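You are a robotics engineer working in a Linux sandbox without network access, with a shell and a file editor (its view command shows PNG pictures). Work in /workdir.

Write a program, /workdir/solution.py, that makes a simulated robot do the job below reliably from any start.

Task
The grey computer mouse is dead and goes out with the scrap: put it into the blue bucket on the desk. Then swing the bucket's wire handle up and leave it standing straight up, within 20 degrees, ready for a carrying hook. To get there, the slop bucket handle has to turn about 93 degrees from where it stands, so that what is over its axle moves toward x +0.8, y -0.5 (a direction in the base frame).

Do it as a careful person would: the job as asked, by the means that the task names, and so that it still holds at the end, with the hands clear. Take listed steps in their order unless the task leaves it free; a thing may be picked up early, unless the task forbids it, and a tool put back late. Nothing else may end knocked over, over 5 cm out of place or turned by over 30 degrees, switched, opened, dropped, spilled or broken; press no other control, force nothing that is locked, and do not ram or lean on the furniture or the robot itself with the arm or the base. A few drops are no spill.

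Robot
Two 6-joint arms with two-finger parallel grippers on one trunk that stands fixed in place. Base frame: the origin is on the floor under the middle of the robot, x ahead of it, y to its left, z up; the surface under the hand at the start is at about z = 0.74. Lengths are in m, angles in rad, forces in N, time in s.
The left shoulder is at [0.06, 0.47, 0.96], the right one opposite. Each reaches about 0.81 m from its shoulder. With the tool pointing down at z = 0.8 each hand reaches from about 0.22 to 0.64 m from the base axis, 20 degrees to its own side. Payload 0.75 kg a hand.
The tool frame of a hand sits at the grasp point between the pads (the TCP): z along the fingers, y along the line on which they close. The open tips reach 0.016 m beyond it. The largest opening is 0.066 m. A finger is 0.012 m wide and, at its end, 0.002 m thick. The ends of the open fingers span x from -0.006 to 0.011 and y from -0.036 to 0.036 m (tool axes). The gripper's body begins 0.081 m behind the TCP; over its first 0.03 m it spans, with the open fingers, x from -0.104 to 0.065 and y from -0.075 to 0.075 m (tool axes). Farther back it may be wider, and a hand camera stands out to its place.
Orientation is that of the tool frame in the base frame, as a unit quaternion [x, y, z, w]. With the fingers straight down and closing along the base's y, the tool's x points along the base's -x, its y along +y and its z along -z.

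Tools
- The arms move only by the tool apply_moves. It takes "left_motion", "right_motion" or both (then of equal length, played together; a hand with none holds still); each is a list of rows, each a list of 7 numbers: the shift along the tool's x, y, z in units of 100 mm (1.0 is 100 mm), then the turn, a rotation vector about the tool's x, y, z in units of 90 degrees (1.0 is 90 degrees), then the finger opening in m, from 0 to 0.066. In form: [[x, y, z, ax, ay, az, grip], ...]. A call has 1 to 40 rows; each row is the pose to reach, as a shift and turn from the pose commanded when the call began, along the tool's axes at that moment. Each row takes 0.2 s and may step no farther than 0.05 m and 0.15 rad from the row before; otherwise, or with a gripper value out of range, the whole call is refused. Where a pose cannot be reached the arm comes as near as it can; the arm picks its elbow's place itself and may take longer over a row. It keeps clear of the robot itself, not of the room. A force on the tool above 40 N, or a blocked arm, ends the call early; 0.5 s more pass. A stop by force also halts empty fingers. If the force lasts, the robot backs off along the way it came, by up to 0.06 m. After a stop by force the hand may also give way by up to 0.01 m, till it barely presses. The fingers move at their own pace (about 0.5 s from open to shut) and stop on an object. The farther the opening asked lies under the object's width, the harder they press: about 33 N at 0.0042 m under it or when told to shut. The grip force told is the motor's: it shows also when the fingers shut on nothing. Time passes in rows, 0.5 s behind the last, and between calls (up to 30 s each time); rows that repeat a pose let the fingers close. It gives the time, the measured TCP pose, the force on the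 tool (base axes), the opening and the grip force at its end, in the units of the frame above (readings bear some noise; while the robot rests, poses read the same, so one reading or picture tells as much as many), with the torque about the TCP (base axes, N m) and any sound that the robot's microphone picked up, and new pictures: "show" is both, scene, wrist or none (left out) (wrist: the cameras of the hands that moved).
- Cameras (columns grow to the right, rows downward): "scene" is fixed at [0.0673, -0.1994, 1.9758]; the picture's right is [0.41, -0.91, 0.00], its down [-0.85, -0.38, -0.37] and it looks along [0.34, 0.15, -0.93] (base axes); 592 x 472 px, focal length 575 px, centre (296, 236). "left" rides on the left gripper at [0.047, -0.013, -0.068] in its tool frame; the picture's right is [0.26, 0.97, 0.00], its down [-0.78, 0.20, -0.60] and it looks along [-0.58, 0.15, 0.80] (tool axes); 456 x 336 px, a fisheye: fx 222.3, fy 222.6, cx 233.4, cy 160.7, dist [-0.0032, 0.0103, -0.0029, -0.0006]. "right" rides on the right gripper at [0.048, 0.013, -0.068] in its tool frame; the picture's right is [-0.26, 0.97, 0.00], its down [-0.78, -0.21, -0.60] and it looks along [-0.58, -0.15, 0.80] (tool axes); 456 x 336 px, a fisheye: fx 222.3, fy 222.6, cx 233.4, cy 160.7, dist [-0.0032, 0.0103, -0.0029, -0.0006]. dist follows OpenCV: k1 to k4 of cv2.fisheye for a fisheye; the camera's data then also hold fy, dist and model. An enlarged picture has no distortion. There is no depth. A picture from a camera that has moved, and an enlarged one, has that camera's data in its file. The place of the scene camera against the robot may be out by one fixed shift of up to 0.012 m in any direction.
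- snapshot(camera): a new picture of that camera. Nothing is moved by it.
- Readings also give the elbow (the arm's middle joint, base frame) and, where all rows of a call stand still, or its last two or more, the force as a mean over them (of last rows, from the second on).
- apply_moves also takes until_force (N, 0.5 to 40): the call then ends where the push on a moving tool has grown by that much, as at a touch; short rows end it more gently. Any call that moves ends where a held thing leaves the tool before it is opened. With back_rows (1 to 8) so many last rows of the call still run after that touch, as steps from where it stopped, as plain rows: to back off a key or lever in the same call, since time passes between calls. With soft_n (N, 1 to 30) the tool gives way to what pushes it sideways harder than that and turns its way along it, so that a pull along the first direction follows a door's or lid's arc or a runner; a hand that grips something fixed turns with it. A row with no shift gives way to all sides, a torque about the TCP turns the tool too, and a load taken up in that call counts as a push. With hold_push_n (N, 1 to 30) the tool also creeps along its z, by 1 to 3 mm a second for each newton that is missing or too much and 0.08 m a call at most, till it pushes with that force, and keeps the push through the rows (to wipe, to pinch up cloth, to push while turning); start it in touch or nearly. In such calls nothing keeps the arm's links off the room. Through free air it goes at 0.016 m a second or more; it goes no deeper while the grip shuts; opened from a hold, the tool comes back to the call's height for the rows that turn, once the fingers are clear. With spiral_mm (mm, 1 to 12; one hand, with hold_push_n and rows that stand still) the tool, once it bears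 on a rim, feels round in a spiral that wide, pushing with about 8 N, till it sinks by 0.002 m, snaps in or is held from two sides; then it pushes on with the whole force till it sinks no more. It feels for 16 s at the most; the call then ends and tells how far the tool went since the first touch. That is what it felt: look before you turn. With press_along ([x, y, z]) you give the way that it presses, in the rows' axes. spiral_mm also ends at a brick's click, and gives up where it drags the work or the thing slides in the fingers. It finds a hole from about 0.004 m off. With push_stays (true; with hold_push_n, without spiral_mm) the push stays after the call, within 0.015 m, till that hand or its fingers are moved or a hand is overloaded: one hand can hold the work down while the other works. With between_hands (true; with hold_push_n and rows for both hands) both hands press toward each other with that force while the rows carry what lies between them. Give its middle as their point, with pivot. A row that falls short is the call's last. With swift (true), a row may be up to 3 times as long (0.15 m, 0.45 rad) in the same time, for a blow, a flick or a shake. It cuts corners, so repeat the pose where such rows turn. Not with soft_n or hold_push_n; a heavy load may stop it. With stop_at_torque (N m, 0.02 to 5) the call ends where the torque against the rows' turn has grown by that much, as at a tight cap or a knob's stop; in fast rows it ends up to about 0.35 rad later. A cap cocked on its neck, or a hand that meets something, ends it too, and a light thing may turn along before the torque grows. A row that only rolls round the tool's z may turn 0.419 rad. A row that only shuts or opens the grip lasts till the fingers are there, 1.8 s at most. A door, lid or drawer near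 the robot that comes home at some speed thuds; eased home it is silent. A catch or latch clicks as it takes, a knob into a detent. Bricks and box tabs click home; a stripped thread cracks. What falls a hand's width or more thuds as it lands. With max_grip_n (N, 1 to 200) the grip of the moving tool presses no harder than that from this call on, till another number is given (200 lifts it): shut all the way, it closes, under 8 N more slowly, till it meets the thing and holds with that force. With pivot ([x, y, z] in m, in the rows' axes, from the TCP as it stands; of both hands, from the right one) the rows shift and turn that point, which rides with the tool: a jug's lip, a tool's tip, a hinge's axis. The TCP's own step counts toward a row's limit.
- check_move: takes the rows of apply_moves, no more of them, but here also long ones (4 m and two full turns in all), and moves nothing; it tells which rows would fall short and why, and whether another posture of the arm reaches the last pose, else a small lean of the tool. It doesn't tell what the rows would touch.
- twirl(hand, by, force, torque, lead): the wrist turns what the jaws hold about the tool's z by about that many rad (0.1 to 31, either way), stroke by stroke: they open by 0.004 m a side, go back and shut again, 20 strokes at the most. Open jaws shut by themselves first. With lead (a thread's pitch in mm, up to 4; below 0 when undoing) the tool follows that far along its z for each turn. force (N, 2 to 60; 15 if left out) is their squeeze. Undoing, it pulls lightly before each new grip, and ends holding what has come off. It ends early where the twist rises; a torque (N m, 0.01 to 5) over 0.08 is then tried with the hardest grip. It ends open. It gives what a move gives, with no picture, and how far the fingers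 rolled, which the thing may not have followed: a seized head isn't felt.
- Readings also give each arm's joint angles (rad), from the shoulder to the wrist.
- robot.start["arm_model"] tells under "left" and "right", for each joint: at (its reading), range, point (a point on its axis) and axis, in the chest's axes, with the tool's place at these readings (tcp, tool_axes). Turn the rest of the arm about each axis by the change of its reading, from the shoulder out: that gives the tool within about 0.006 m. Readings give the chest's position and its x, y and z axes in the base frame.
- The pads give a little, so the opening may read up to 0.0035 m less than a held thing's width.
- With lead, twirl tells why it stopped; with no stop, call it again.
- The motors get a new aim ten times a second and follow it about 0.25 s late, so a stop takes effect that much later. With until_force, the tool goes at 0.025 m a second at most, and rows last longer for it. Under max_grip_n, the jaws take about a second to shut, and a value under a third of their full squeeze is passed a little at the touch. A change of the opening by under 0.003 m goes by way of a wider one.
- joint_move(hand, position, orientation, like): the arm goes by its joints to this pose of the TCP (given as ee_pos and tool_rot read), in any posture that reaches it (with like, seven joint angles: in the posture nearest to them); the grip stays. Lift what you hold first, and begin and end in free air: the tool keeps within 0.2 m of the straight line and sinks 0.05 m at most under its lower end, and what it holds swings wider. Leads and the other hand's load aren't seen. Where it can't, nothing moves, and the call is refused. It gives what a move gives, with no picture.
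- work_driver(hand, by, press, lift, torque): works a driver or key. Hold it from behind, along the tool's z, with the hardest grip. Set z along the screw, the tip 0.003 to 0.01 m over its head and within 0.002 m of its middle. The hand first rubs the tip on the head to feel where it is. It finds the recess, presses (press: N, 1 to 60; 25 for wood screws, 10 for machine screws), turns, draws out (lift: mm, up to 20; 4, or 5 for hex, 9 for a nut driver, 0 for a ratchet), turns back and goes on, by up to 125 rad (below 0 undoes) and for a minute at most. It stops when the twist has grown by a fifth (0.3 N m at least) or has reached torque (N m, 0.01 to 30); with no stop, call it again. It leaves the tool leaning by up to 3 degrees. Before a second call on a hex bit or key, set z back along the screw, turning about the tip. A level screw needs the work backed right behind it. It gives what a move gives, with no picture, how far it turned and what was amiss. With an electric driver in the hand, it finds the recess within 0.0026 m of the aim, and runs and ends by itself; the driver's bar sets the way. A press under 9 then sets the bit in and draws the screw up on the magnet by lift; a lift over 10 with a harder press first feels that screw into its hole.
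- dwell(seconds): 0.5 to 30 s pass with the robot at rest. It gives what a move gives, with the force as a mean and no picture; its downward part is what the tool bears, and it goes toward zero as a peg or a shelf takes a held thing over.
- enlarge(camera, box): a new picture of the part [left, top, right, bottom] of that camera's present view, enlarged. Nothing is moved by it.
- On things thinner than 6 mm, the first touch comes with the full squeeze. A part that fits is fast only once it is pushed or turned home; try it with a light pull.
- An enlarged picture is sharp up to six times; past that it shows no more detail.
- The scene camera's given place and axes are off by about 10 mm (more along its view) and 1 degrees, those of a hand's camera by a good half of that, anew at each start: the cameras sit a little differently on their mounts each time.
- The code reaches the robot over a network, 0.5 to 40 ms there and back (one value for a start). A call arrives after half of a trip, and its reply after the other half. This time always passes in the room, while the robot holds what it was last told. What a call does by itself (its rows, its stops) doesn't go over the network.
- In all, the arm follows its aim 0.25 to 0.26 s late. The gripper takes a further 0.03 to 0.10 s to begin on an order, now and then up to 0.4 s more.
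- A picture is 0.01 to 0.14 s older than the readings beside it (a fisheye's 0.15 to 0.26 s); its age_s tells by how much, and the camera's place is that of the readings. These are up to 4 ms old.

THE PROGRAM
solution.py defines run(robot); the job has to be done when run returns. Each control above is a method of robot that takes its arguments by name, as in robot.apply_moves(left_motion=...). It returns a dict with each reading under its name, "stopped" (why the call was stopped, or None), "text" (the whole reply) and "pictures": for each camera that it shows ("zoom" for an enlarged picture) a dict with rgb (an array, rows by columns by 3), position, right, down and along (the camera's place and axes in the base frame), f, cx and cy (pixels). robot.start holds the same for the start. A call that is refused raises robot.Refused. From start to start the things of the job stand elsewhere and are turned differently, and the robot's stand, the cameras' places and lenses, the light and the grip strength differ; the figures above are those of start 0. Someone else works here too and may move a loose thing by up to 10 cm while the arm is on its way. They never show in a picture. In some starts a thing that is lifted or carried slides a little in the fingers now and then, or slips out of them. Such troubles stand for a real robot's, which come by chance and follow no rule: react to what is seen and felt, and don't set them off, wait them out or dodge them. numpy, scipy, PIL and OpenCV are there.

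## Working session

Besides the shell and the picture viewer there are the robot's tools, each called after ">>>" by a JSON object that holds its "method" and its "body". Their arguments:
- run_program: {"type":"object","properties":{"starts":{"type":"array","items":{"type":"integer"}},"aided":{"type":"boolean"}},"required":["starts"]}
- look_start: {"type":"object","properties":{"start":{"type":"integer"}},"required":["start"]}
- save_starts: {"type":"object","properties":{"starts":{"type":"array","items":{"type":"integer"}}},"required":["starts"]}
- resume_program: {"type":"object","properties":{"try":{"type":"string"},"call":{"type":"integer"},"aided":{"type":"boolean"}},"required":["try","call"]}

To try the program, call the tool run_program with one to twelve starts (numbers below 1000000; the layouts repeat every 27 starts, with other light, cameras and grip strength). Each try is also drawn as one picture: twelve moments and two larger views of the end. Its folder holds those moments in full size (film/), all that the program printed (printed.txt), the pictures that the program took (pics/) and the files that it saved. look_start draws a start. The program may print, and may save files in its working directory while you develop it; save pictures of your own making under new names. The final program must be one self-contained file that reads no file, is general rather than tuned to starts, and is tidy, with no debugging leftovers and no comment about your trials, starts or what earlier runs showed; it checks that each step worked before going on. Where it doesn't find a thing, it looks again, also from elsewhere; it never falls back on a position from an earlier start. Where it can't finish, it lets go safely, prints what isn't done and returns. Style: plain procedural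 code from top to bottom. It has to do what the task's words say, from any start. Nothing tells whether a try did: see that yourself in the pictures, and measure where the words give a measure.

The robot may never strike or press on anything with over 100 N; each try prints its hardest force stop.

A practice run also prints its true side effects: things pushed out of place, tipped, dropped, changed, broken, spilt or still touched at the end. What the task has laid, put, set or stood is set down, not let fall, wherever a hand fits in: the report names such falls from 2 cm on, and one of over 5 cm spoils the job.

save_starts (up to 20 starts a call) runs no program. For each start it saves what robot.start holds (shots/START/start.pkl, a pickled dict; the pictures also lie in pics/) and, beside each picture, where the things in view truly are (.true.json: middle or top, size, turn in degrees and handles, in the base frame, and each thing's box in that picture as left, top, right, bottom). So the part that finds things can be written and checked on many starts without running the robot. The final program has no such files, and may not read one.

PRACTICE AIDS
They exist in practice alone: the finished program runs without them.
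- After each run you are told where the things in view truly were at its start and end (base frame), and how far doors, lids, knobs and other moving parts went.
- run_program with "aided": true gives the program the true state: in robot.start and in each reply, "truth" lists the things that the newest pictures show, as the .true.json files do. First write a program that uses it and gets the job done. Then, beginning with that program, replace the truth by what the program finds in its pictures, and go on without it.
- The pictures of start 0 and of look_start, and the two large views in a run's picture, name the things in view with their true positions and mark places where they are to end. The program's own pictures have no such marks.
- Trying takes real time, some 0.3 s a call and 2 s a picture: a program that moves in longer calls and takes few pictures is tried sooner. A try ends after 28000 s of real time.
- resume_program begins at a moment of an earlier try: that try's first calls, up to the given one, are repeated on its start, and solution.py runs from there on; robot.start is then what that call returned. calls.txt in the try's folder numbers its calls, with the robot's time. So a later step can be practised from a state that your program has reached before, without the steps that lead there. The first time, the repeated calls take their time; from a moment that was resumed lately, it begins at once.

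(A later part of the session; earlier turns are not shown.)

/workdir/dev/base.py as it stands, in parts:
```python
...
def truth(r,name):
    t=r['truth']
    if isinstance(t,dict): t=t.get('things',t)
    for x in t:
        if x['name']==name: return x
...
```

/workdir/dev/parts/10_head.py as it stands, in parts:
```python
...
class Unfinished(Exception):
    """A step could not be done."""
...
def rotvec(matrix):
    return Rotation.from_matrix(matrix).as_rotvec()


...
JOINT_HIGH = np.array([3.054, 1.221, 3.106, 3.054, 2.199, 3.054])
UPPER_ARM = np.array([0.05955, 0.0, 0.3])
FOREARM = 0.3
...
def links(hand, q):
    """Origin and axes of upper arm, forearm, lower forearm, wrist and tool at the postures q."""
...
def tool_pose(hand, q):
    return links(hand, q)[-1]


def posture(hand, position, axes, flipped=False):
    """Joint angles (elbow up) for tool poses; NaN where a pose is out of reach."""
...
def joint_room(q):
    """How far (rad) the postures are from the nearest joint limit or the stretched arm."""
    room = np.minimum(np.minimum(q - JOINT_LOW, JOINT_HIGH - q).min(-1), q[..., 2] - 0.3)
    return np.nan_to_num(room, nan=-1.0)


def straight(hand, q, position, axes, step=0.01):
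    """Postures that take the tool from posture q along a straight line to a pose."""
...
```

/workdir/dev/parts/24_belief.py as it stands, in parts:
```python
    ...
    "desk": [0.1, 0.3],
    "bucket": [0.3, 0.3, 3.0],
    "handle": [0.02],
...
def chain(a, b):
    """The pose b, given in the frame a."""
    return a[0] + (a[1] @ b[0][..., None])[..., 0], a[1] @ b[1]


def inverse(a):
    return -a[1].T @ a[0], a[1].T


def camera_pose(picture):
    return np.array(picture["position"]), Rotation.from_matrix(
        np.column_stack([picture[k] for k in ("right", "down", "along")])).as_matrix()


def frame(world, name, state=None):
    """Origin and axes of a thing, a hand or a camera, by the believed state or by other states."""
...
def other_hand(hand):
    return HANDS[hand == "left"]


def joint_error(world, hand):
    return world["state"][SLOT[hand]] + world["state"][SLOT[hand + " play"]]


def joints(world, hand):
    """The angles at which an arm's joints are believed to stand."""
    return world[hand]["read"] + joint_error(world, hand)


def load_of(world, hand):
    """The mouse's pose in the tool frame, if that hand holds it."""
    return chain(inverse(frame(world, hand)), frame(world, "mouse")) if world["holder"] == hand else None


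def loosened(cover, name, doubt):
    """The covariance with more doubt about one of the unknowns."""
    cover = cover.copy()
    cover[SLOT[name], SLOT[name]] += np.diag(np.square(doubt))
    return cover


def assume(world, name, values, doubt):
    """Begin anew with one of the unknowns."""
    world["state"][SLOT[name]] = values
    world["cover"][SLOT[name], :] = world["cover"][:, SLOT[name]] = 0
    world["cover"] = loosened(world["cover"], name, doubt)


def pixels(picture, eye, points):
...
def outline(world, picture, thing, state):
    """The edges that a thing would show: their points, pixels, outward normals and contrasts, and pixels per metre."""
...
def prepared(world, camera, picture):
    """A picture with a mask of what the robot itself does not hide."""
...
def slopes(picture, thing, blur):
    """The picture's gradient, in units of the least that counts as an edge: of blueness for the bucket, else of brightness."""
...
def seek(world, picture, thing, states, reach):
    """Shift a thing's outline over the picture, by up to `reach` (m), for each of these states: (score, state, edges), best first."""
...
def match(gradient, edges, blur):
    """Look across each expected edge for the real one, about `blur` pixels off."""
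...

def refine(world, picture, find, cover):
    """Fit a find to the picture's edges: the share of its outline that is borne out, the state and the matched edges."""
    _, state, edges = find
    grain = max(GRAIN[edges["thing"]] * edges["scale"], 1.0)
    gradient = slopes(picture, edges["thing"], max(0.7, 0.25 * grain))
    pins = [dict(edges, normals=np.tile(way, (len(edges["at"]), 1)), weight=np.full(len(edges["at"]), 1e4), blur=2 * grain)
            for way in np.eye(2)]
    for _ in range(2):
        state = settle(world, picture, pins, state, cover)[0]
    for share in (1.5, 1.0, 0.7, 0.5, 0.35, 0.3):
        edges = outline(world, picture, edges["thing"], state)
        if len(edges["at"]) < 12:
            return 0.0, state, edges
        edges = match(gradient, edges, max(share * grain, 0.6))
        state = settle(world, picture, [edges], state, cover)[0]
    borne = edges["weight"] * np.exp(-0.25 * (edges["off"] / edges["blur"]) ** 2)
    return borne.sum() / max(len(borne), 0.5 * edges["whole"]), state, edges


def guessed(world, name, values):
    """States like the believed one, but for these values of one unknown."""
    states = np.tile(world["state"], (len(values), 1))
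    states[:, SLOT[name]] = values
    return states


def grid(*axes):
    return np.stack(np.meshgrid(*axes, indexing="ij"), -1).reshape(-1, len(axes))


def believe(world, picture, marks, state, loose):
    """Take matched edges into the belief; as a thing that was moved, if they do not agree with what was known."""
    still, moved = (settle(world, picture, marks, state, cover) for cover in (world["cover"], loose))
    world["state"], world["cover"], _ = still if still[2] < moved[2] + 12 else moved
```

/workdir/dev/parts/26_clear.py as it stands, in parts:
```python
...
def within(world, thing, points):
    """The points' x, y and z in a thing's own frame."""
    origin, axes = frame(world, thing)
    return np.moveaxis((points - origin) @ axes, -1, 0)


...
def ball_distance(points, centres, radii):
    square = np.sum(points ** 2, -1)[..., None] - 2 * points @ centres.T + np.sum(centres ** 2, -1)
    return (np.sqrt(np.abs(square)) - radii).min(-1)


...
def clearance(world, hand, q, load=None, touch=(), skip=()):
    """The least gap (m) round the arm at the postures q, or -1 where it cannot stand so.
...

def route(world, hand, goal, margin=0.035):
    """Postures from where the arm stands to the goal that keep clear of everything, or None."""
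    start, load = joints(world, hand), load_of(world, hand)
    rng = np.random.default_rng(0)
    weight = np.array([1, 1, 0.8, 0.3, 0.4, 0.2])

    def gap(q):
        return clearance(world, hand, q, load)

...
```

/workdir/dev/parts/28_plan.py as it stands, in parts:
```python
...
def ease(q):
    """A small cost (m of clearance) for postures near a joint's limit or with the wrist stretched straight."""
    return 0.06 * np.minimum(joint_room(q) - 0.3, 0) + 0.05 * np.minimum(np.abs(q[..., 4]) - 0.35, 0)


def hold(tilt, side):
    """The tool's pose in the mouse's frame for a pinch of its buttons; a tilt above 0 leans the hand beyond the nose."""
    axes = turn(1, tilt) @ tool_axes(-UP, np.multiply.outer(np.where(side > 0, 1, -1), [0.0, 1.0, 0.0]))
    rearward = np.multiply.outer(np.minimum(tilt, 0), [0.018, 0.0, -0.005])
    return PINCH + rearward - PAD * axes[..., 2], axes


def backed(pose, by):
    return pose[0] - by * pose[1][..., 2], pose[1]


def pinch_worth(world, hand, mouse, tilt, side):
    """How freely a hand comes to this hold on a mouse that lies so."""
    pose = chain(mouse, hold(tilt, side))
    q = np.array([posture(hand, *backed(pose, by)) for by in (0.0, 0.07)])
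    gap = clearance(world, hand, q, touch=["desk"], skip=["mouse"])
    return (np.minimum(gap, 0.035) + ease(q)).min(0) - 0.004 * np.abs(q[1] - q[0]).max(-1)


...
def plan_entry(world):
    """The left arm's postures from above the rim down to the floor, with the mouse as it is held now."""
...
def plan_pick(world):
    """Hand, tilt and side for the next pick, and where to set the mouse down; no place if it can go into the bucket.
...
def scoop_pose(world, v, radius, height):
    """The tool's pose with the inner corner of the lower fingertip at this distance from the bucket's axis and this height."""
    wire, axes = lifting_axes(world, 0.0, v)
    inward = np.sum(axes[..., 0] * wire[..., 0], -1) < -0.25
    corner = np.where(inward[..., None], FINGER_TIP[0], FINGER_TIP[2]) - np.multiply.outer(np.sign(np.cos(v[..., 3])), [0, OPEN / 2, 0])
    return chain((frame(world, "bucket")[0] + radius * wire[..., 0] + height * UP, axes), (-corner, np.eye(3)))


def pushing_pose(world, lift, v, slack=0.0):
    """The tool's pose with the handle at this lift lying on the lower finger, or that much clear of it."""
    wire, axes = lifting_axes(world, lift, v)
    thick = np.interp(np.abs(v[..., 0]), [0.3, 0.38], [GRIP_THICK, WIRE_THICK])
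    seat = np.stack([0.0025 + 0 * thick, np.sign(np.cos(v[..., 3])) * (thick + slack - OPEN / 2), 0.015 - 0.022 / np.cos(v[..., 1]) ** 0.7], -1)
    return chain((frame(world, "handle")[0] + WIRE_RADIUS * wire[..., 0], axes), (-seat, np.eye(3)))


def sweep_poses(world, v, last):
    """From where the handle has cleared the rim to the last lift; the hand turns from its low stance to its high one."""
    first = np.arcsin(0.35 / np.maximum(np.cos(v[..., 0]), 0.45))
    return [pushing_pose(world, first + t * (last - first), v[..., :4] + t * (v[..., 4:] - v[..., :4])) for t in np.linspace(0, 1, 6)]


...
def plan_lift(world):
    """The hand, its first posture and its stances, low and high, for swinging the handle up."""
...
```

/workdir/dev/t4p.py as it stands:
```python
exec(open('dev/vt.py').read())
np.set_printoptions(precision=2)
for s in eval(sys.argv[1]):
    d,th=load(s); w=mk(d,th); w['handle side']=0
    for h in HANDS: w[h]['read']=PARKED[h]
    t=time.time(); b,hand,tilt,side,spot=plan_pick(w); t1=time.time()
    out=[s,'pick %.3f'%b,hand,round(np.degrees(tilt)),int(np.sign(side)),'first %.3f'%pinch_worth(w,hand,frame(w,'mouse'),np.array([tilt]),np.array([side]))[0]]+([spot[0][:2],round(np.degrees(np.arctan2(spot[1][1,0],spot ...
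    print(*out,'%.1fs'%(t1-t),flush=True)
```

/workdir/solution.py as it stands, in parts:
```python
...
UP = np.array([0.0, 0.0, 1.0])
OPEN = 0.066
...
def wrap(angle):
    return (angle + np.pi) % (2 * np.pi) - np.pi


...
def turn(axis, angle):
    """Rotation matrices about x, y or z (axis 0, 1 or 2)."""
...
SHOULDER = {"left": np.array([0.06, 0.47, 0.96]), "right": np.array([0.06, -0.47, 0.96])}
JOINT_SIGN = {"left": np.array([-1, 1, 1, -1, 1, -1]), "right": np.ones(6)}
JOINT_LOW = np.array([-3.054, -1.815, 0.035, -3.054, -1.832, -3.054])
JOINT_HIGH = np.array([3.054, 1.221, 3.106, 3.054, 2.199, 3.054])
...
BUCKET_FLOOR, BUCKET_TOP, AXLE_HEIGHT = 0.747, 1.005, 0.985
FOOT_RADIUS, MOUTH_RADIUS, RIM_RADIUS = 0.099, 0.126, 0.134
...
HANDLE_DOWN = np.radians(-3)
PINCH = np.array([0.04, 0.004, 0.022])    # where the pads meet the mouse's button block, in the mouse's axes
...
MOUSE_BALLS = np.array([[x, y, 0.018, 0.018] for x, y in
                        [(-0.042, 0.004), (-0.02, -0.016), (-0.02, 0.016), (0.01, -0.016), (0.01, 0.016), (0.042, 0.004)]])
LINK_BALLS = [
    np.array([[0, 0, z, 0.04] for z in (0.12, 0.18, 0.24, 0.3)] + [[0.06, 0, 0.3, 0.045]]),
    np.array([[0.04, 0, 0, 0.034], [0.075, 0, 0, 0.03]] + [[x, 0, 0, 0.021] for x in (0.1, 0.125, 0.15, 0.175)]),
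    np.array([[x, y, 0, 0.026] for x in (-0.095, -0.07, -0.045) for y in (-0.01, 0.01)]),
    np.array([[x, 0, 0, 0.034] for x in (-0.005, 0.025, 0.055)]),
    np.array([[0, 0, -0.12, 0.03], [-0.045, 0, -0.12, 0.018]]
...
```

```bash
cd /workdir && cat > dev/ed.py <<'E'
def sub(f,a,b):
    import glob
    f=glob.glob('/workdir/dev/parts/%s*'%f)[0]
    s=open(f).read(); assert s.count(a)==1,(f,s.count(a),a); open(f,'w').write(s.replace(a,b))
E
python - <<'E'
exec(open('dev/ed.py').read())
sub('28','''    pose = chain(mouse, hold(tilt, side))
    q = np.array([posture(hand, *backed(pose, by)) for by in (0.0, 0.07)])
    gap = clearance(world, hand, q, touch=["desk"], skip=["mouse"])
    return (np.minimum(gap, 0.035) + ease(q)).min(0) - 0.004 * np.abs(q[1] - q[0]).max(-1)
''','''    origin, axes = hold(tilt, side)
    body = origin[:, None] + LINK_BALLS[4][:, :3] @ np.swapaxes(axes, 1, 2)
    over = (ball_distance(body, MOUSE_BALLS[:, :3], MOUSE_BALLS[:, 3]) - LINK_BALLS[4][:, 3]).min(1)
    q = np.array([posture(hand, *backed(chain(mouse, (origin, axes)), by)) for by in (0.0, 0.08)])
    gap = np.minimum(clearance(world, hand, q, touch=["desk"], skip=["mouse"]), over)
    return (np.minimum(gap, 0.035) + ease(q)).min(0) - 0.004 * np.abs(q[1] - q[0]).max(-1) - 0.008 * (side > 0)
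''')
E
cat > dev/parts/30_motion.py <<'E'
# ---------------------------------------------------------------- moving the arms

def note(world, reply):
    """Take in the readings. What was learnt of an arm's play fades as it moves on."""
    for hand in HANDS:
        read = np.delete(reply[hand + "_joint angles"], 2) * JOINT_SIGN[hand]
        keep, play = np.exp(-np.linalg.norm(read - world[hand].get("read", read))), hand + " play"
        world["state"][SLOT[play]] *= keep
        world["cover"][SLOT[play], :] *= keep
        world["cover"][:, SLOT[play]] *= keep
        world["cover"] = loosened(world["cover"], play, np.sqrt(1 - keep ** 2) * np.array(DOUBT[play]))
        world[hand].update(read=read, width=reply[hand + "_grip_width"])


def rest(world, hand):
    """After a stop, an arm is commanded to where it stands."""
    world[hand].update(aim=tool_pose(hand, world[hand]["read"]), lead=np.zeros(6))


def lever(hand, q):
    """How far the wrist stands out from the shoulder; the shoulder's friction grows with it."""
    return np.linalg.norm((links(hand, q)[3][0] - SHOULDER[hand])[..., :2], axis=-1)


def resample(hand, path, step):
    """The path as rows of even pace, with a gentle beginning and end."""
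    t = np.linspace(0, len(path) - 1, 20 * len(path) + 200)
    fine = np.column_stack([np.interp(t, np.arange(len(path)), joint) for joint in path.T])
    p, r = tool_pose(hand, fine)
    twist = np.linalg.norm(rotvec(r[1:] @ np.swapaxes(r[:-1], 1, 2)), axis=1)
    cost = np.max([np.linalg.norm(np.diff(p, axis=0), axis=1) / step, twist / min(0.1, 6 * step),
                   np.abs(np.diff(fine, axis=0)).max(1) / 0.12], axis=0)
    run = np.r_[0, np.cumsum(cost)]
    pace = np.r_[0.5, np.ones(max(0, int(np.ceil(run[-1] - 1.3)))), 0.55, 0.25]
    marks = np.cumsum(pace) / pace.sum() * run[-1]
    return np.column_stack([np.interp(marks, run, joint) for joint in fine.T])


def send(world, hand, positions, axes, **options):
    """Play tool poses as rows. Tells whether they ran without a stop."""
    arm = world[hand]
    for k in range(0, len(positions), 40):
        (p0, r0), p, r = arm["aim"], positions[k:k + 40], axes[k:k + 40]
        rows = np.column_stack([(p - p0) @ r0 * 10, rotvec(r0.T @ r) / (np.pi / 2), np.full(len(p), arm["grip"])])
        reply = world["robot"].apply_moves(**{hand + "_motion": rows.tolist()}, **options)
        note(world, reply)
        arm["aim"] = p[-1], r[-1]
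        if reply["stopped"]:
            rest(world, hand)
            return False
    return True


def drive(world, hand, path, step=0.03):
    """Follow postures; the command leads each joint by what friction holds it back."""
    arm = world[hand]
    goals = resample(hand, np.vstack([arm["read"], path - joint_error(world, hand)]), step)
    commands, turned_at, wanted = [], arm["read"].copy(), arm["lead"].copy()
    for goal in np.vstack([goals, goals[-1]]):
        moving = np.abs(goal - turned_at) > 0.003
        full = FRICTION * np.sign(goal - turned_at)
        if full[1] < 0:
            full[1] = -arm["lag"] * lever(hand, goal)
        wanted[moving], turned_at[moving] = full[moving], goal[moving]
        arm["lead"] = arm["lead"] + np.clip(wanted - arm["lead"], -0.018, 0.018)
        commands.append(np.clip(goal + arm["lead"], JOINT_LOW, JOINT_HIGH))
    if not send(world, hand, *tool_pose(hand, np.array(commands))):
        return False
    arm["lead"] = commands[-1] - arm["read"]
    if np.abs(arm["lead"]).max() > 0.12:
        return repose(world, hand, goals[-1])
    if goals[-1, 1] - goals[-3, 1] < -0.01 and lever(hand, goals[-1]) > 0.25:
        arm["lag"] += 0.5 * (np.clip(-arm["lead"][1] / lever(hand, goals[-1]), 0.03, 0.14) - arm["lag"])
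    return True


def repose(world, hand, q):
    """Go to a posture by the joints, when the wrist has ended up turned another way than planned."""
    robot, (p, r) = world["robot"], tool_pose(hand, q)
    try:
        reply = robot.joint_move(hand=hand, position=p.tolist(), orientation=Rotation.from_matrix(r).as_quat().tolist(),
                                 like=np.insert(q * JOINT_SIGN[hand], 2, 0.0).tolist())
    except robot.Refused:
        rest(world, hand)
        return False
    note(world, reply)
    world[hand].update(aim=(p, r), lead=np.clip(q - world[hand]["read"], -0.06, 0.06))
    if reply["stopped"]:
        rest(world, hand)
    return not reply["stopped"]


def glide(world, hand, poses, step=0.015, exact=False):
    """Move the tool in straight lines through these poses; with `exact`, correct until it is at the last."""
    for _ in range(3 if exact else 1):
        path = joints(world, hand)[None]
        for pose in poses:
            path = np.vstack([path, straight(hand, path[-1], *pose)])
            if joint_room(path[1:] - joint_error(world, hand)).min() < 0:
                return False
        if not drive(world, hand, path[1:], step):
            return False
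        poses = poses[-1:]
        if np.linalg.norm(frame(world, hand)[0] - poses[0][0]) < 0.0025:
            break
    return True


def travel(world, hand, goal):
    """Take an arm to a posture through free air."""
    if clearance(world, hand, goal[None], load_of(world, hand))[0] < 0:
        return False
    for margin in (0.04, 0.025, 0.012):
        path = route(world, hand, goal, margin)
        if path is not None:
            return drive(world, hand, path)
    return False


def park(world, hand):
    """Take an arm out of the way and out of the scene camera's view of the desk."""
    for _ in range(3):
        if np.abs(joints(world, hand) - PARKED[hand]).max() < 0.15 or travel(world, hand, PARKED[hand]):
            return
    raise Unfinished(f"the {hand} arm finds no free way back")


def fingers(world, hand, opening):
    """Open or shut the fingers with the arm at rest."""
    world[hand]["grip"] = opening
    p, r = world[hand]["aim"]
    return send(world, hand, np.tile(p, (4, 1)), np.tile(r, (4, 1, 1)))


E
python - <<'E'
exec(open('dev/ed.py').read())
sub('10','''UPPER_ARM =''','''FRICTION = np.array([0.003, 0.003, 0.006, 0.004, 0.004, 0.005])    # how far each moving joint trails its command
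UPPER_ARM =''')
sub('26','def route(world, hand, goal, margin=0.035):','def route(world, hand, goal, margin):')
E
export OMP_NUM_THREADS=1 OPENBLAS_NUM_THREADS=1; (python dev/t4p.py "range(14)" > /tmp/o1 2>&1 &  python dev/t4p.py "range(14,27)" > /tmp/o2 2>&1; wait); cat /tmp/o1 /tmp/o2; cat dev/t1.py dev/t3.py
```

```text
0 pick 0.030 right -17 -1 first 0.034 [ 0.36 -0.12] 141 1.7s
1 pick 0.020 right -45 -1 first 0.020 [ 0.36 -0.1 ] 135 1.2s
2 pick 0.023 right -44 -1 first 0.024 [ 0.38 -0.11] 144 1.3s
3 pick 0.025 right -43 -1 first 0.025 [ 0.37 -0.08] 142 1.3s
4 pick 0.019 right -46 -1 first 0.018 [ 0.37 -0.11] 118 1.2s
5 pick 0.022 right -21 -1 first 0.024 [ 0.37 -0.16] 145 1.6s
6 pick 0.015 right -48 -1 first 0.014 [ 0.37 -0.13] 138 1.1s
7 pick 0.024 right -43 -1 first 0.025 [ 0.38 -0.1 ] 145 1.3s
8 pick 0.017 right -47 -1 first 0.016 [ 0.36 -0.07] 99 1.2s
9 pick 0.032 right -28 -1 first 0.034 [ 0.36 -0.11] 146 1.4s
10 pick 0.030 right -28 -1 first 0.030 [ 0.35 -0.01] 111 1.4s
11 pick 0.020 right -45 -1 first 0.020 [ 0.36 -0.14] 137 1.2s
12 pick 0.043 left -27 -1 first 0.034 direct 1.3s
13 pick 0.026 right -42 -1 first 0.027 [ 0.37 -0.12] 137 1.2s
14 pick 0.034 right -16 -1 first 0.034 [ 0.36 -0.05] 122 1.7s
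15 pick 0.033 right -31 -1 first 0.034 [ 0.37 -0.08] 151 1.5s
16 pick 0.032 right -27 -1 first 0.034 [ 0.37 -0.09] 145 1.3s
17 pick 0.024 right -43 -1 first 0.025 [ 0.36 -0.13] 133 1.2s
18 pick 0.016 right -47 -1 first 0.016 [ 0.37 -0.12] 148 1.1s
19 pick 0.031 right -38 -1 first 0.034 [ 0.35 -0.11] 148 1.5s
20 pick 0.033 right -37 -1 first 0.034 [ 0.37 -0.07] 149 1.4s
21 pick 0.016 right -47 -1 first 0.016 [ 0.37 -0.13] 153 1.2s
22 pick 0.025 right -26 -1 first 0.034 [ 0.36 -0.15] 143 1.4s
23 pick 0.031 right -31 -1 first 0.034 [ 0.37 -0.1 ] 143 1.3s
24 pick 0.016 right -47 -1 first 0.015 [ 0.36 -0.04] 123 1.1s
25 pick 0.012 right -28 -1 first 0.034 [ 0.36 -0.2 ] 132 1.5s
26 pick 0.016 right -47 -1 first 0.016 [ 0.36 -0.05] 125 1.2s
exec(open('dev/vt.py').read())
log=loadlog(12); d=log[0][3]; th={t['name']:t for t in d['truth']}
w=mk(d,th); ims=[];lab=[]
for n,name,kw,r,st in log[1:]:
    upd(w,r)
    for k,c in (r.get('pictures') or {}).items():
        cam=kw['camera']
        if cam!='scene' and k=='zoom': continue
        thing='mouse' if n==1 or 2<n<35 else cam if 35<=n<42 else 'bucket'
        t=time.time(); pic=prepared(w,cam,c); f=seek(w,pic,thing,[w['state']],0.012 if thing in HANDS else 0.04); t1=time.time()
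        q,x,e=refine(w,pic,f[0],w['cover']); print(n,thing,'%.2f %.2f'%(f[0][0],q),len(e['at']),'%.2f %.2f s'%(t1-t,time.time()-t1))
        ims.append(draw(pic,[e],mask=thing=='bucket',size=380)); lab.append('%d %.2f'%(n,q))
mont(ims,'dev/m1.png',5,1,lab)
exec(open('dev/vt.py').read())
ims=[];lab=[]
for s in (12,24,23,10):
    d,th=load(s); w=mk(d,th); pic=prepared(w,'scene',d['pictures']['scene'])
    q,x,e=refine(w,pic,seek(w,pic,'desk',[w['state']],0.05)[0],w['cover']); ims.append(draw(pic,[e],box=(296,236,296),size=500)); lab.append('%d %.2f'%(s,q)); print(s,pic['position'])
for s in (7,39,33,1):
    d,th=load(s); w=mk(d,th); pic=prepared(w,'scene',d['pictures']['scene'])
    q,x,e=refine(w,pic,seek(w,pic,'bucket',[w['state']],0.05)[0],w['cover']); ims.append(draw(pic,[e,match(slopes(pic,'handle',.7),outline(w,pic,'handle',x),0.8)],size=500,pad=12)); lab.append('%d %.2f'%(s,q))
mont(ims,'dev/m1.png',4,1,lab)
```

```bash
cd /workdir && cat > dev/parts/40_sight.py <<'E'
# ---------------------------------------------------------------- looking

# The share of its outline that a picture has to bear out before a thing counts as seen.
SURE = {"mouse": 0.42, "bucket": 0.3, "handle": 0.3, "desk": 0.33, "left": 0.48, "right": 0.48}
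SHIFTED = {"mouse": [0.08, 0.08, 0.002, 3.0, 0.02, 0.02], "bucket": [0.08, 0.08, 0.05]}
SLID = [0.006, 0.002, 0.006, 0.06, 0.06, 0.5]
YAWS = np.radians(np.arange(-180, 180, 12))


def look(world, camera, around=None, span=0.0):
    """A picture with the robot at rest; from the scene camera, it can be enlarged to a span round a point."""
    robot = world["robot"]
    note(world, robot.dwell(seconds=0.5))
    if around is None:
        picture = prepared(world, camera, robot.snapshot(camera=camera)["pictures"][camera])
        return picture if camera == "scene" else calibrated(world, picture)
    whole, eye = robot.start["pictures"]["scene"], frame(world, "scene camera")
    half = whole["f"] * span / np.linalg.norm(around - eye[0])
    centre = np.clip(pixels(whole, eye, around[None])[0], half, np.array(whole["rgb"].shape[1::-1]) - half)
    box = np.r_[centre - half, centre + half].round().astype(int).tolist()
    return prepared(world, camera, robot.enlarge(camera=camera, box=box)["pictures"]["zoom"])


def fits(world, picture, thing, states, reach, cover, count):
    """The best fits of a thing near these states, as (quality, state, edges)."""
    finds = seek(world, picture, thing, states, reach)[:count]
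    return sorted((refine(world, picture, find, cover) for find in finds), key=lambda fit: -fit[0])


def spot(world, picture, thing, states, reach, loose, count=3):
    """Take a thing into the belief if the picture shows it near these states. Tells whether it does."""
    found = fits(world, picture, thing, states, reach, loose, count)
    if not found or found[0][0] < SURE[thing]:
        return False
    believe(world, picture, [found[0][2]], found[0][1], loose)
    return True


def varied(world, name, *steps):
    """States like the believed one, with one unknown changed by every combination of these steps."""
    return guessed(world, name, world["state"][SLOT[name]] + grid(*steps))


def calibrated(world, picture):
    """Find from the fingers' outlines how a hand's camera sits on its mount."""
    hand, steps = picture["camera"], [-0.005, 0.0, 0.005]
    if world[hand]["calibrated"] or world[hand]["width"] < OPEN - 0.003:
        return picture
    mounts = varied(world, hand + " camera", steps, steps, steps, [0], [0], [0])
    world[hand]["calibrated"] = spot(world, picture, hand, mounts, 0.006, world["cover"], 6)
    return prepared(world, hand, picture)


def best_borne(world, picture, things, states):
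    """Of these states, the one whose outlines the picture bears out best, and by how many edge points."""
    scores = np.zeros(len(states))
    for thing in things:
        gradient = slopes(picture, thing, 1.0)
        for k, state in enumerate(states):
            edges = outline(world, picture, thing, state)
            if len(edges["at"]):
                scores[k] += np.sum(borne(match(gradient, edges, 0.0015 * edges["scale"])) - 0.3)
    return states[np.argmax(scores)], scores.max() - np.median(scores)


def see_mouse(world, picture, reach=0.12):
    """Find the mouse near where it is thought to lie, however it is turned."""
    turned = varied(world, "mouse", [0], [0], [0], YAWS, [0], [0])
    world["mouse seen"] = spot(world, picture, "mouse", turned, reach, loosened(world["cover"], "mouse", SHIFTED["mouse"]), 4)
    return world["mouse seen"]


def see_load(world, picture):
    """Measure how the mouse sits between the fingers."""
    world["cover"] = loosened(world["cover"], "mouse", 0.3 * np.array(SLID))
    pivoted = varied(world, "mouse", [0], [0], [0], [0], [0], np.radians(np.arange(-20, 61, 8)) * -1)
    return spot(world, picture, "mouse", pivoted, 0.012, loosened(world["cover"], "mouse", SLID), 4)


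def see_bucket(world, picture):
    """Find the bucket near where it is thought to stand."""
    steps = [0.0, -0.06, 0.06]
    return spot(world, picture, "bucket", varied(world, "bucket", steps, steps, [0]), 0.05,
                loosened(world["cover"], "bucket", SHIFTED["bucket"]), 4)


def see_handle(world, picture, lifts):
    """Find the handle at one of these lifts."""
    return spot(world, picture, "handle", guessed(world, "handle", grid(lifts)), 0.012, loosened(world["cover"], "handle", [1.0]), 4)


def find_desk(world):
    for _ in range(3):
        states = guessed(world, "desk", grid([0.0], np.arange(-0.3, 0.41, 0.1)))
        if spot(world, look(world, "scene"), "desk", states, 0.1, world["cover"]):
            return
    raise Unfinished("the desk is not to be seen")


def find_bucket(world):
    """Find the bucket anywhere on the desk."""
    for _ in range(3):
        states = guessed(world, "bucket", grid([0.42], np.arange(-0.6, 0.61, 0.2), [world["state"][SLOT["bucket"]][2]]))
        if spot(world, look(world, "scene"), "bucket", states, 0.15, loosened(world["cover"], "bucket", [0.3, 0.3, 0])):
            return
    raise Unfinished("the bucket is not to be seen")


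def find_handle(world):
    """From above, find how the bucket is turned and how its handle stands."""
    for _ in range(3):
        picture = look(world, "scene", frame(world, "handle")[0], 0.2)
        see_bucket(world, picture)
        trials = []
        for lift in (HANDLE_DOWN, np.pi / 2, np.pi - HANDLE_DOWN):
            states = varied(world, "bucket", [0], [0], np.radians(np.arange(-180, 180, 4)))
            states[:, SLOT["handle"]] = lift
            trials.append(best_borne(world, picture, ["bucket", "handle"], states))
        state = max(trials, key=lambda trial: trial[1])[0]
        world["cover"] = loosened(loosened(world["cover"], "bucket", [0, 0, 0.1]), "handle", [0.02])
        world["state"] = state
        if see_handle(world, picture, state[SLOT["handle"]]):
            return
    raise Unfinished("the bucket's handle is not to be seen")


def find_mouse(world):
    """Find the mouse anywhere on the desk or in the bucket."""
    assume(world, "mouse", [0.45, 0, MOUSE_SEAT + PINCH[2], 0, 0, 0], DOUBT["mouse"])
    states = guessed(world, "mouse", grid([0.3, 0.52], np.arange(-0.6, 0.61, 0.22), [MOUSE_SEAT + PINCH[2]], YAWS, [0], [0]))
    found = fits(world, look(world, "scene"), "mouse", states, 0.12, world["cover"], 12)
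    for _, state, _ in found[:3]:
        world["state"][SLOT["mouse"]] = state[SLOT["mouse"]]
        if see_mouse(world, look(world, "scene", frame(world, "mouse")[0], 0.12), 0.04):
            return
    raise Unfinished("the mouse is not to be seen")


E
cat > dev/parts/50_job.py <<'E'
# ---------------------------------------------------------------- the mouse

def lying(world):
    """The mouse's pose, set level."""
    origin, axes = frame(world, "mouse")
    level = turn(2, np.arctan2(axes[1, 0], axes[0, 0]))
    return origin + (axes - level) @ PINCH, level


def pass_mouse(world, holder, pose, doubt):
    """Note that the mouse, at this pose, now moves with that hand, or with none."""
    world["holder"] = holder
    origin, axes = chain(inverse(frame(world, holder)), pose) if holder else pose
    assume(world, "mouse", [*(origin + axes @ PINCH), *Rotation.from_matrix(axes).as_euler("ZXY")], doubt)


def holding(world, hand):
    """Tells whether the mouse is still between the fingers; if not, they open."""
    if world[hand]["width"] > 0.025:
        return True
    origin, axes = lying(world)
    pass_mouse(world, None, (origin * [1, 1, 0] + MOUSE_SEAT * UP, axes), DOUBT["mouse"])
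    world["mouse seen"] = False
    fingers(world, hand, OPEN)
    return False


def back_off(world, hand, by):
    return glide(world, hand, [backed(frame(world, hand), by)])


def pick(world, hand, tilt, side):
    """Come to the mouse in stages, looking at each, and lift it by its buttons. Tells whether it is held."""
    def target(by):
        return backed(chain(lying(world), hold(tilt, side)), by)

    def worth():
        return pinch_worth(world, hand, lying(world), np.array([tilt]), np.array([side]))[0]

    least = min(worth(), 0.025) - 0.008
    if not travel(world, hand, posture(hand, *target(0.08))):
        world["mouse seen"] = False
        return False
    for here, there in ((0.08, 0.035), (0.035, 0.0), (0.0, 0.0)):
        seen = see_mouse(world, look(world, hand))
        off = np.linalg.norm(target(here)[0] - frame(world, hand)[0])
        if not seen or worth() < least or off > 0.012 + here / 2:
            back_off(world, hand, 0.08 - here)
            return False
        if (here or off > 0.004) and not glide(world, hand, [target(here), target(there)], 0.012, exact=True):
            back_off(world, hand, 0.06)
            return False
    world["picked at"] = lying(world)
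    fingers(world, hand, 0.0)
    pass_mouse(world, hand, frame(world, "mouse"), [0.003, 0.004, 0.003, 0.08, 0.08, 0.08])
    position, axes = target(0.01)
    return holding(world, hand) and glide(world, hand, [(position + 0.02 * UP, axes)], 0.012) and holding(world, hand)


def set_down(world, hand, tilt, side, place):
    """Lay the held mouse on the desk and see where it lies."""
    position, axes = chain(place, hold(tilt, side))
    if not (travel(world, hand, posture(hand, position + 0.04 * UP, axes)) and holding(world, hand)):
        return
    glide(world, hand, [(position - 0.003 * UP, axes)], 0.01)
    fingers(world, hand, OPEN)
    pass_mouse(world, None, place, SHIFTED["mouse"])
    back_off(world, hand, 0.08)
    see_mouse(world, look(world, hand))


def lay_in_bucket(world):
    """Carry the held mouse over the rim, lay it on the bucket's floor and see that it lies there."""
    see_load(world, look(world, "left"))
    path = plan_entry(world)
    for _ in range(4):
        if not (travel(world, "left", path[0]) and holding(world, "left")):
            return
        picture = look(world, "left")
        see_load(world, picture)
        if not see_bucket(world, picture):
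            find_bucket(world)
        path = plan_entry(world)
        if np.linalg.norm(tool_pose("left", path[0])[0] - frame(world, "left")[0]) < 0.03:
            break
    drive(world, "left", path[:-2], 0.025) and drive(world, "left", path[-2:], 0.01)
    origin, axes = lying(world)
    fingers(world, "left", OPEN)
    pass_mouse(world, None, (origin * [1, 1, 0] + BUCKET_FLOOR * UP, axes), SHIFTED["mouse"])
    drive(world, "left", path[-2:-7:-1], 0.015)
    see_mouse(world, look(world, "left"), 0.05)
    drive(world, "left", path[-7::-1], 0.025)


def in_bucket(world):
    return np.hypot(*within(world, "bucket", frame(world, "mouse")[0])[:2]) < FOOT_RADIUS - 0.015


def scrap_mouse(world):
    for _ in range(6):
        if not world["mouse seen"]:
            survey(world)
            find_mouse(world)
        if in_bucket(world):
            return
        worth, hand, tilt, side, place = plan_pick(world)
        if worth < -0.05:
            raise Unfinished("the mouse lies where no hand can take it")
        park(world, other_hand(hand))
        if pick(world, hand, tilt, side):
            if place:
                set_down(world, hand, tilt, side, place)
            else:
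                lay_in_bucket(world)
        if world["holder"] and holding(world, hand):
            set_down(world, hand, tilt, side, world["picked at"])
    raise Unfinished("the mouse would not go into the bucket")


# ---------------------------------------------------------------- the handle

def lift_of(world):
    """How far the handle is raised from the side on which it lay."""
    lift = world["state"][SLOT["handle"]][0]
    return np.pi - lift if world["handle side"] else lift


def watch_handle(world, hand, lifts):
    """Measure bucket and handle with a hand's camera; the handle is expected at one of these lifts."""
    picture = look(world, hand)
    world["cover"] = loosened(world["cover"], "bucket", [0.003, 0.003, 0.02])
    see_bucket(world, picture)
    return see_handle(world, picture, np.pi - np.array(lifts) if world["handle side"] else lifts)


def swing_handle(world, radius):
    """Slip a fingertip under the handle, lift it past the rim and push it on till it stands."""
    world["handle side"] = np.pi * (world["state"][SLOT["handle"]][0] > np.pi / 2)
    worth, hand, first, v = plan_lift(world)
    if worth < -0.1:
        raise Unfinished("the handle lies where no hand can reach it")
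    low, high = v[:4], v[4:]
    if not travel(world, hand, first):
        return
    watch_handle(world, hand, [HANDLE_DOWN])
    under = scoop_pose(world, low, radius, SCOOP_HEIGHT)
    glide(world, hand, [backed(under, 0.04), under], 0.012, exact=True)
    watch_handle(world, hand, [HANDLE_DOWN])
    glide(world, hand, [scoop_pose(world, low, radius, height) for height in (SCOOP_HEIGHT, AXLE_HEIGHT - 0.003)], 0.008)
    watch_handle(world, hand, np.radians([-3, 2, 7]))
    glide(world, hand, [scoop_pose(world, low, radius, height) for height in (AXLE_HEIGHT, BUCKET_TOP + 0.012)], 0.008)
    watch_handle(world, hand, np.radians(np.arange(-3, 30, 5)))
    glide(world, hand, sweep_poses(world, v, np.radians(75)), 0.012)
    watch_handle(world, hand, np.radians(np.arange(60, 91, 5)))
    glide(world, hand, [pushing_pose(world, np.pi / 2, high)], 0.006)
    watch_handle(world, hand, np.radians(np.arange(75, 106, 5)))
    free = pushing_pose(world, np.pi / 2, high, 0.02)
    glide(world, hand, [free, backed(free, 0.06)], 0.01)
    watch_handle(world, hand, np.radians(np.arange(75, 106, 5)))


def raise_handle(world):
    for _ in range(2):
        survey(world)
        if abs(world["state"][SLOT["handle"]][0] - np.pi / 2) < np.radians(12):
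            return
        swing_handle(world, RIM_RADIUS + 0.004)
    raise Unfinished("the handle would not stay up")


# ---------------------------------------------------------------- the job

def new_world(robot):
    world = {"robot": robot, "state": np.zeros(ENDS[-1]), "cover": np.diag(np.concatenate(list(DOUBT.values())) ** 2),
             "holder": None, "mouse seen": False, "scene camera": camera_pose(robot.start["pictures"]["scene"]),
             **{hand: {"grip": OPEN, "lag": 0.085, "calibrated": False} for hand in HANDS}}
    note(world, robot.start)
    for hand in HANDS:
        rest(world, hand)
        world[hand + " camera"] = chain(inverse(frame(world, hand)), camera_pose(robot.start["pictures"][hand]))
    world["state"][SLOT["handle"]] = HANDLE_DOWN
    return world


def survey(world):
    """With the arms out of the way, see how the bucket stands."""
    find_bucket(world)
    for hand in HANDS:
        park(world, hand)
    find_handle(world)


def run(robot):
    world = new_world(robot)
    to_do = ["put the mouse into the bucket", "stand the handle up"]
    try:
        find_desk(world)
        scrap_mouse(world)
        to_do.pop(0)
        raise_handle(world)
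    except (Unfinished, robot.Refused) as trouble:
        print(f"Not done: {' and '.join(to_do)} ({trouble}).")
        return
    print("The mouse lies in the bucket and the handle stands upright.")
E
python - <<'E'
exec(open('dev/ed.py').read())
sub('24','''def refine(''','''def borne(edges):
    """How well each matched edge point bears the outline out, from 0 to 1."""
    return edges["weight"] * np.exp(-0.25 * (edges["off"] / edges["blur"]) ** 2)


def refine(''')
sub('24','''    borne = edges["weight"] * np.exp(-0.25 * (edges["off"] / edges["blur"]) ** 2)
    return borne.sum() / max(len(borne), 0.5 * edges["whole"]), state, edges''','''    return borne(edges).sum() / max(len(edges["at"]), 0.5 * edges["whole"]), state, edges''')
sub('24','"bucket": [0.3, 0.3, 3.0],','"bucket": [0.3, 0.3, 0.01],')
E
cat > dev/spy.py <<'E'


import pickle as _pk, sys as _sys, time as _time, copy as _copy
class Spy:
    def __init__(s,robot):
        s.r=robot; s.start=robot.start; s.Refused=robot.Refused; s.n=0; s.f=open('log.pkl','wb'); s.t=open('trace.txt','w'); s.s=open('spots.pkl','wb')
        _pk.dump((0,'start',{},robot.start,''),s.f); s.truth={t['name']:t for t in robot.start.get('truth',[])}; s.k=0
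    def say(s,*a):
        with np.printoptions(precision=3,suppress=True,linewidth=200): print(*a,file=s.t,flush=True)
    def __getattr__(s,name):
        fn=getattr(s.r,name)
        def call(**kw):
            st=[];f=_sys._getframe(1)
            while f and f.f_code.co_name!='run':
                if f.f_code.co_name not in ('send','drive','w_','scrap_mouse','raise_handle'): st.append(f.f_code.co_name)
                f=f.f_back
            st='>'.join(st[::-1]); s.n+=1
            try: r=fn(**kw)
            except s.Refused as e:
                s.say(s.n,st,'!! REFUSED',e); raise
            for t in r.get('truth',[]) or []: s.truth[t['name']]=t
            _pk.dump((s.n,name,kw,r,st),s.f); s.f.flush()
            h=kw.get('hand') or ('left' if 'left_motion' in kw else 'right' if 'right_motion' in kw else None)
            extra=[l for l in r['text'].split('\n') if not l.startswith(('time_s','left_','right_','chest','left joints allow','right joints allow'))]
            if h: s.say('#%d'%s.n,r['time_s'],st,name if name!='apply_moves' else '',h[0],len(kw.get(h+'_motion',[])),np.array(r[h+'_ee_pos']),'F',np.array(r[h+'_contact_force']).round().astype(int),'w',r[h+'_grip_width'],('!! '+' | '.join(extra)) if extra else '')
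            elif name=='dwell' and any('sound' in l.lower() or 'heard' in l.lower() for l in extra): s.say('#%d'%s.n,st,'!!',extra)
            return r
        return call
def _tv(th):
    o={}
    if 'slop bucket' in th: b=th['slop bucket']; o['bucket']=np.r_[b['centre'][:2],np.radians(b['yaw']-90)]
    if 'grey headphones' in th: o['desk']=np.array(th['grey headphones']['centre'][:2])-[0.52,-0.685]
    if 'slop bucket handle' in th: o['handle']=np.radians([90-th['slop bucket handle']['now']])
    if 'grey mouse' in th: m=th['grey mouse']; o['mouse']=np.r_[m['centre'],np.radians(m['yaw']+90),np.radians(m['tilt'])]
    return o
def _est(world,thing):
    if thing=='mouse':
        o,a=frame(world,'mouse'); return np.r_[o+a@[0,-0.0045,0.019],np.arctan2(a[1,0],a[0,0]),np.arccos(min(1,a[2,2]))]
    return world['state'][SLOT[thing+' camera' if thing in HANDS else thing]]
def _wrap(name,after):
    fn=globals()[name]
    def w_(*a,**k):
        t=_time.process_time(); r=fn(*a,**k); after(r,_time.process_time()-t,*a,**k); return r
    globals()[name]=w_
def _fits(r,t,world,picture,thing,states,reach,cover,count):
    SPY.k+=1; SPY.q=[round(float(f[0]),2) for f in r[:4]]+(['n%d/%d'%(len(r[0][2]['at']),r[0][2]['whole'])] if r else [])
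    _pk.dump(dict(k=SPY.k,n=SPY.n,world=_copy.deepcopy({k:v for k,v in world.items() if k!='robot'}),camera=picture['camera'],thing=thing,states=states if len(states)<100 else None,reach=reach,cover=cover,count=count,found=r[:4],truth=dict(SPY.truth)),SPY.s); SPY.s.flush()
def _spot(r,t,world,picture,thing,*a,**k):
    e=_est(world,thing); tv=_tv(SPY.truth).get(thing)
    SPY.say('   s%d'%SPY.k,picture['camera'],thing,'ok' if r else '?? MISS',SPY.q,e,*(['err',wrap(e-tv)] if tv is not None else []),'%.1fs'%t)
_wrap('fits',_fits); _wrap('spot',_spot)
_wrap('plan_pick',lambda r,t,w:SPY.say('   plan_pick %.3f'%r[0],r[1],'tilt %d side %.1f'%(np.degrees(r[2]),r[3]),r[4] and r[4][0],'%.1fs'%t))
_wrap('plan_lift',lambda r,t,w,*a:SPY.say('   plan_lift %.3f'%r[0],r[1],r[2],np.degrees(r[3]).round().astype(int),'%.1fs'%t))
_wrap('plan_entry',lambda r,t,w,*a:SPY.say('   plan_entry',None if r is None else (clearance(w,'left',r,load_of(w,'left'),touch=['desk'])[::3],r[-1],'pitch %d'%np.degrees(np.arcsin(chain(tool_pose('left',r[-1]),load_of(w,'left'))[1][2,0]))),'%.1fs'%t))
_wrap('route',lambda r,t,w,h,g,m:(r is None or t>1) and SPY.say('   route',h,m,'?? NONE' if r is None else len(r),'%.1fs'%t))
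_wrap('travel',lambda r,t,w,h,g:r or SPY.say('   ?? travel failed',h,g))
_wrap('glide',lambda r,t,w,h,*a,**k:r or SPY.say('   ?? glide failed',h))
_run=run
def run(robot):
    global SPY,dbg
    SPY=Spy(robot); dbg=SPY.say
    _run(SPY)
E
cat > dev/build.sh <<'E'
cd /workdir; cat dev/parts/*.py dev/spy.py > solution.py; python -m pyflakes solution.py 2>/dev/null; python -c "import solution" && wc -l solution.py
E
bash dev/build.sh
```

```text
1419 solution.py
```

>>> {"method": "run_program", "body": {"starts": [0], "aided": true}}

```text
start 0: the program ran to its end; ended at 151 s after 87 calls; force stops 0; side effects: none; picture: runs/013_start0/film.png
truly, at the start (base frame, m): grey mouse middle [0.488, -0.402, 0.762], turned -118.0 degrees; slop bucket middle [0.457, 0.096, 0.872], turned -122.0 degrees; slop bucket handle middle [0.344, 0.166, 0.978], turned to 93.0 degrees (shut 93.0, open -93.0); grey headphones middle [0.52, -0.685, 1.121], turned -90.0 degrees; computer music button middle [0.376, 0.469, 0.788], slid to -0.0 (shut 0.0, open 0.003); computer backup button middle [0.376, 0.511, 0.788], slid to -0.0 (shut 0.0, open 0.003); computer write button middle [0.376, 0.553, 0.788], slid to -0.0 (shut 0.0, open 0.003); computer power button middle [0.376, 0.595, 0.788], slid to -0.0 (shut 0.0, open 0.003); white memory card middle [0.29, 0.41, 0.759], turned -90.0 degrees; green memory card middle [0.27, 0.41, 0.759], turned -90.0 degrees; black memory card middle [0.25, 0.41, 0.759], turned -90.0 degrees; red memory card middle [0.23, 0.41, 0.759], turned -90.0 degrees; blue memory card middle [0.21, 0.41, 0.759], turned -90.0 degrees; computer middle [0.45, 0.51, 0.785], turned -90.0 degrees; memory card rack middle [0.25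, 0.41, 0.747], turned -90.0 degrees
truly, at the end (base frame, m): grey mouse middle [0.46, -0.063, 0.759], turned 64.0 degrees; slop bucket middle [0.457, 0.096, 0.872], turned -122.0 degrees; slop bucket handle middle [0.344, 0.166, 0.978], turned to 93.0 degrees (shut 93.0, open -93.0); grey headphones middle [0.52, -0.685, 1.121], turned -90.0 degrees; computer write button middle [0.376, 0.553, 0.788], slid to -0.0 (shut 0.0, open 0.003); computer power button middle [0.376, 0.595, 0.788], slid to -0.0 (shut 0.0, open 0.003); computer backup button middle [0.376, 0.511, 0.788], slid to -0.0 (shut 0.0, open 0.003); computer music button middle [0.376, 0.469, 0.788], slid to -0.0 (shut 0.0, open 0.003); red memory card middle [0.23, 0.41, 0.759], turned -90.0 degrees; blue memory card middle [0.21, 0.41, 0.759], turned -90.0 degrees; black memory card middle [0.25, 0.41, 0.759], turned -90.0 degrees; green memory card middle [0.27, 0.41, 0.759], turned -90.0 degrees; white memory card middle [0.29, 0.41, 0.759], turned -90.0 degrees; memory card rack middle [0.25, 0.41, 0.747], turned -90.0 degrees; computer middle [0.45, 0.51, 0.785], turned -90.0 degrees
truly, parts that move: slop bucket handle turns from 93 (shut) to -93 (open) degrees: 93 at the start, 93 to 93 on the way, 93 at the end; computer music button slides from 0 (shut) to 3 (open) mm: -0 at the start, -0 to -0 on the way, -0 at the end; computer backup button slides from 0 (shut) to 3 (open) mm: -0 at the start, -0 to -0 on the way, -0 at the end; computer write button slides from 0 (shut) to 3 (open) mm: -0 at the start, -0 to -0 on the way, -0 at the end; computer power button slides from 0 (shut) to 3 (open) mm: -0 at the start, -0 to -0 on the way, -0 at the end
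Not done: put the mouse into the bucket and stand the handle up (the mouse would not go into the bucket).
```

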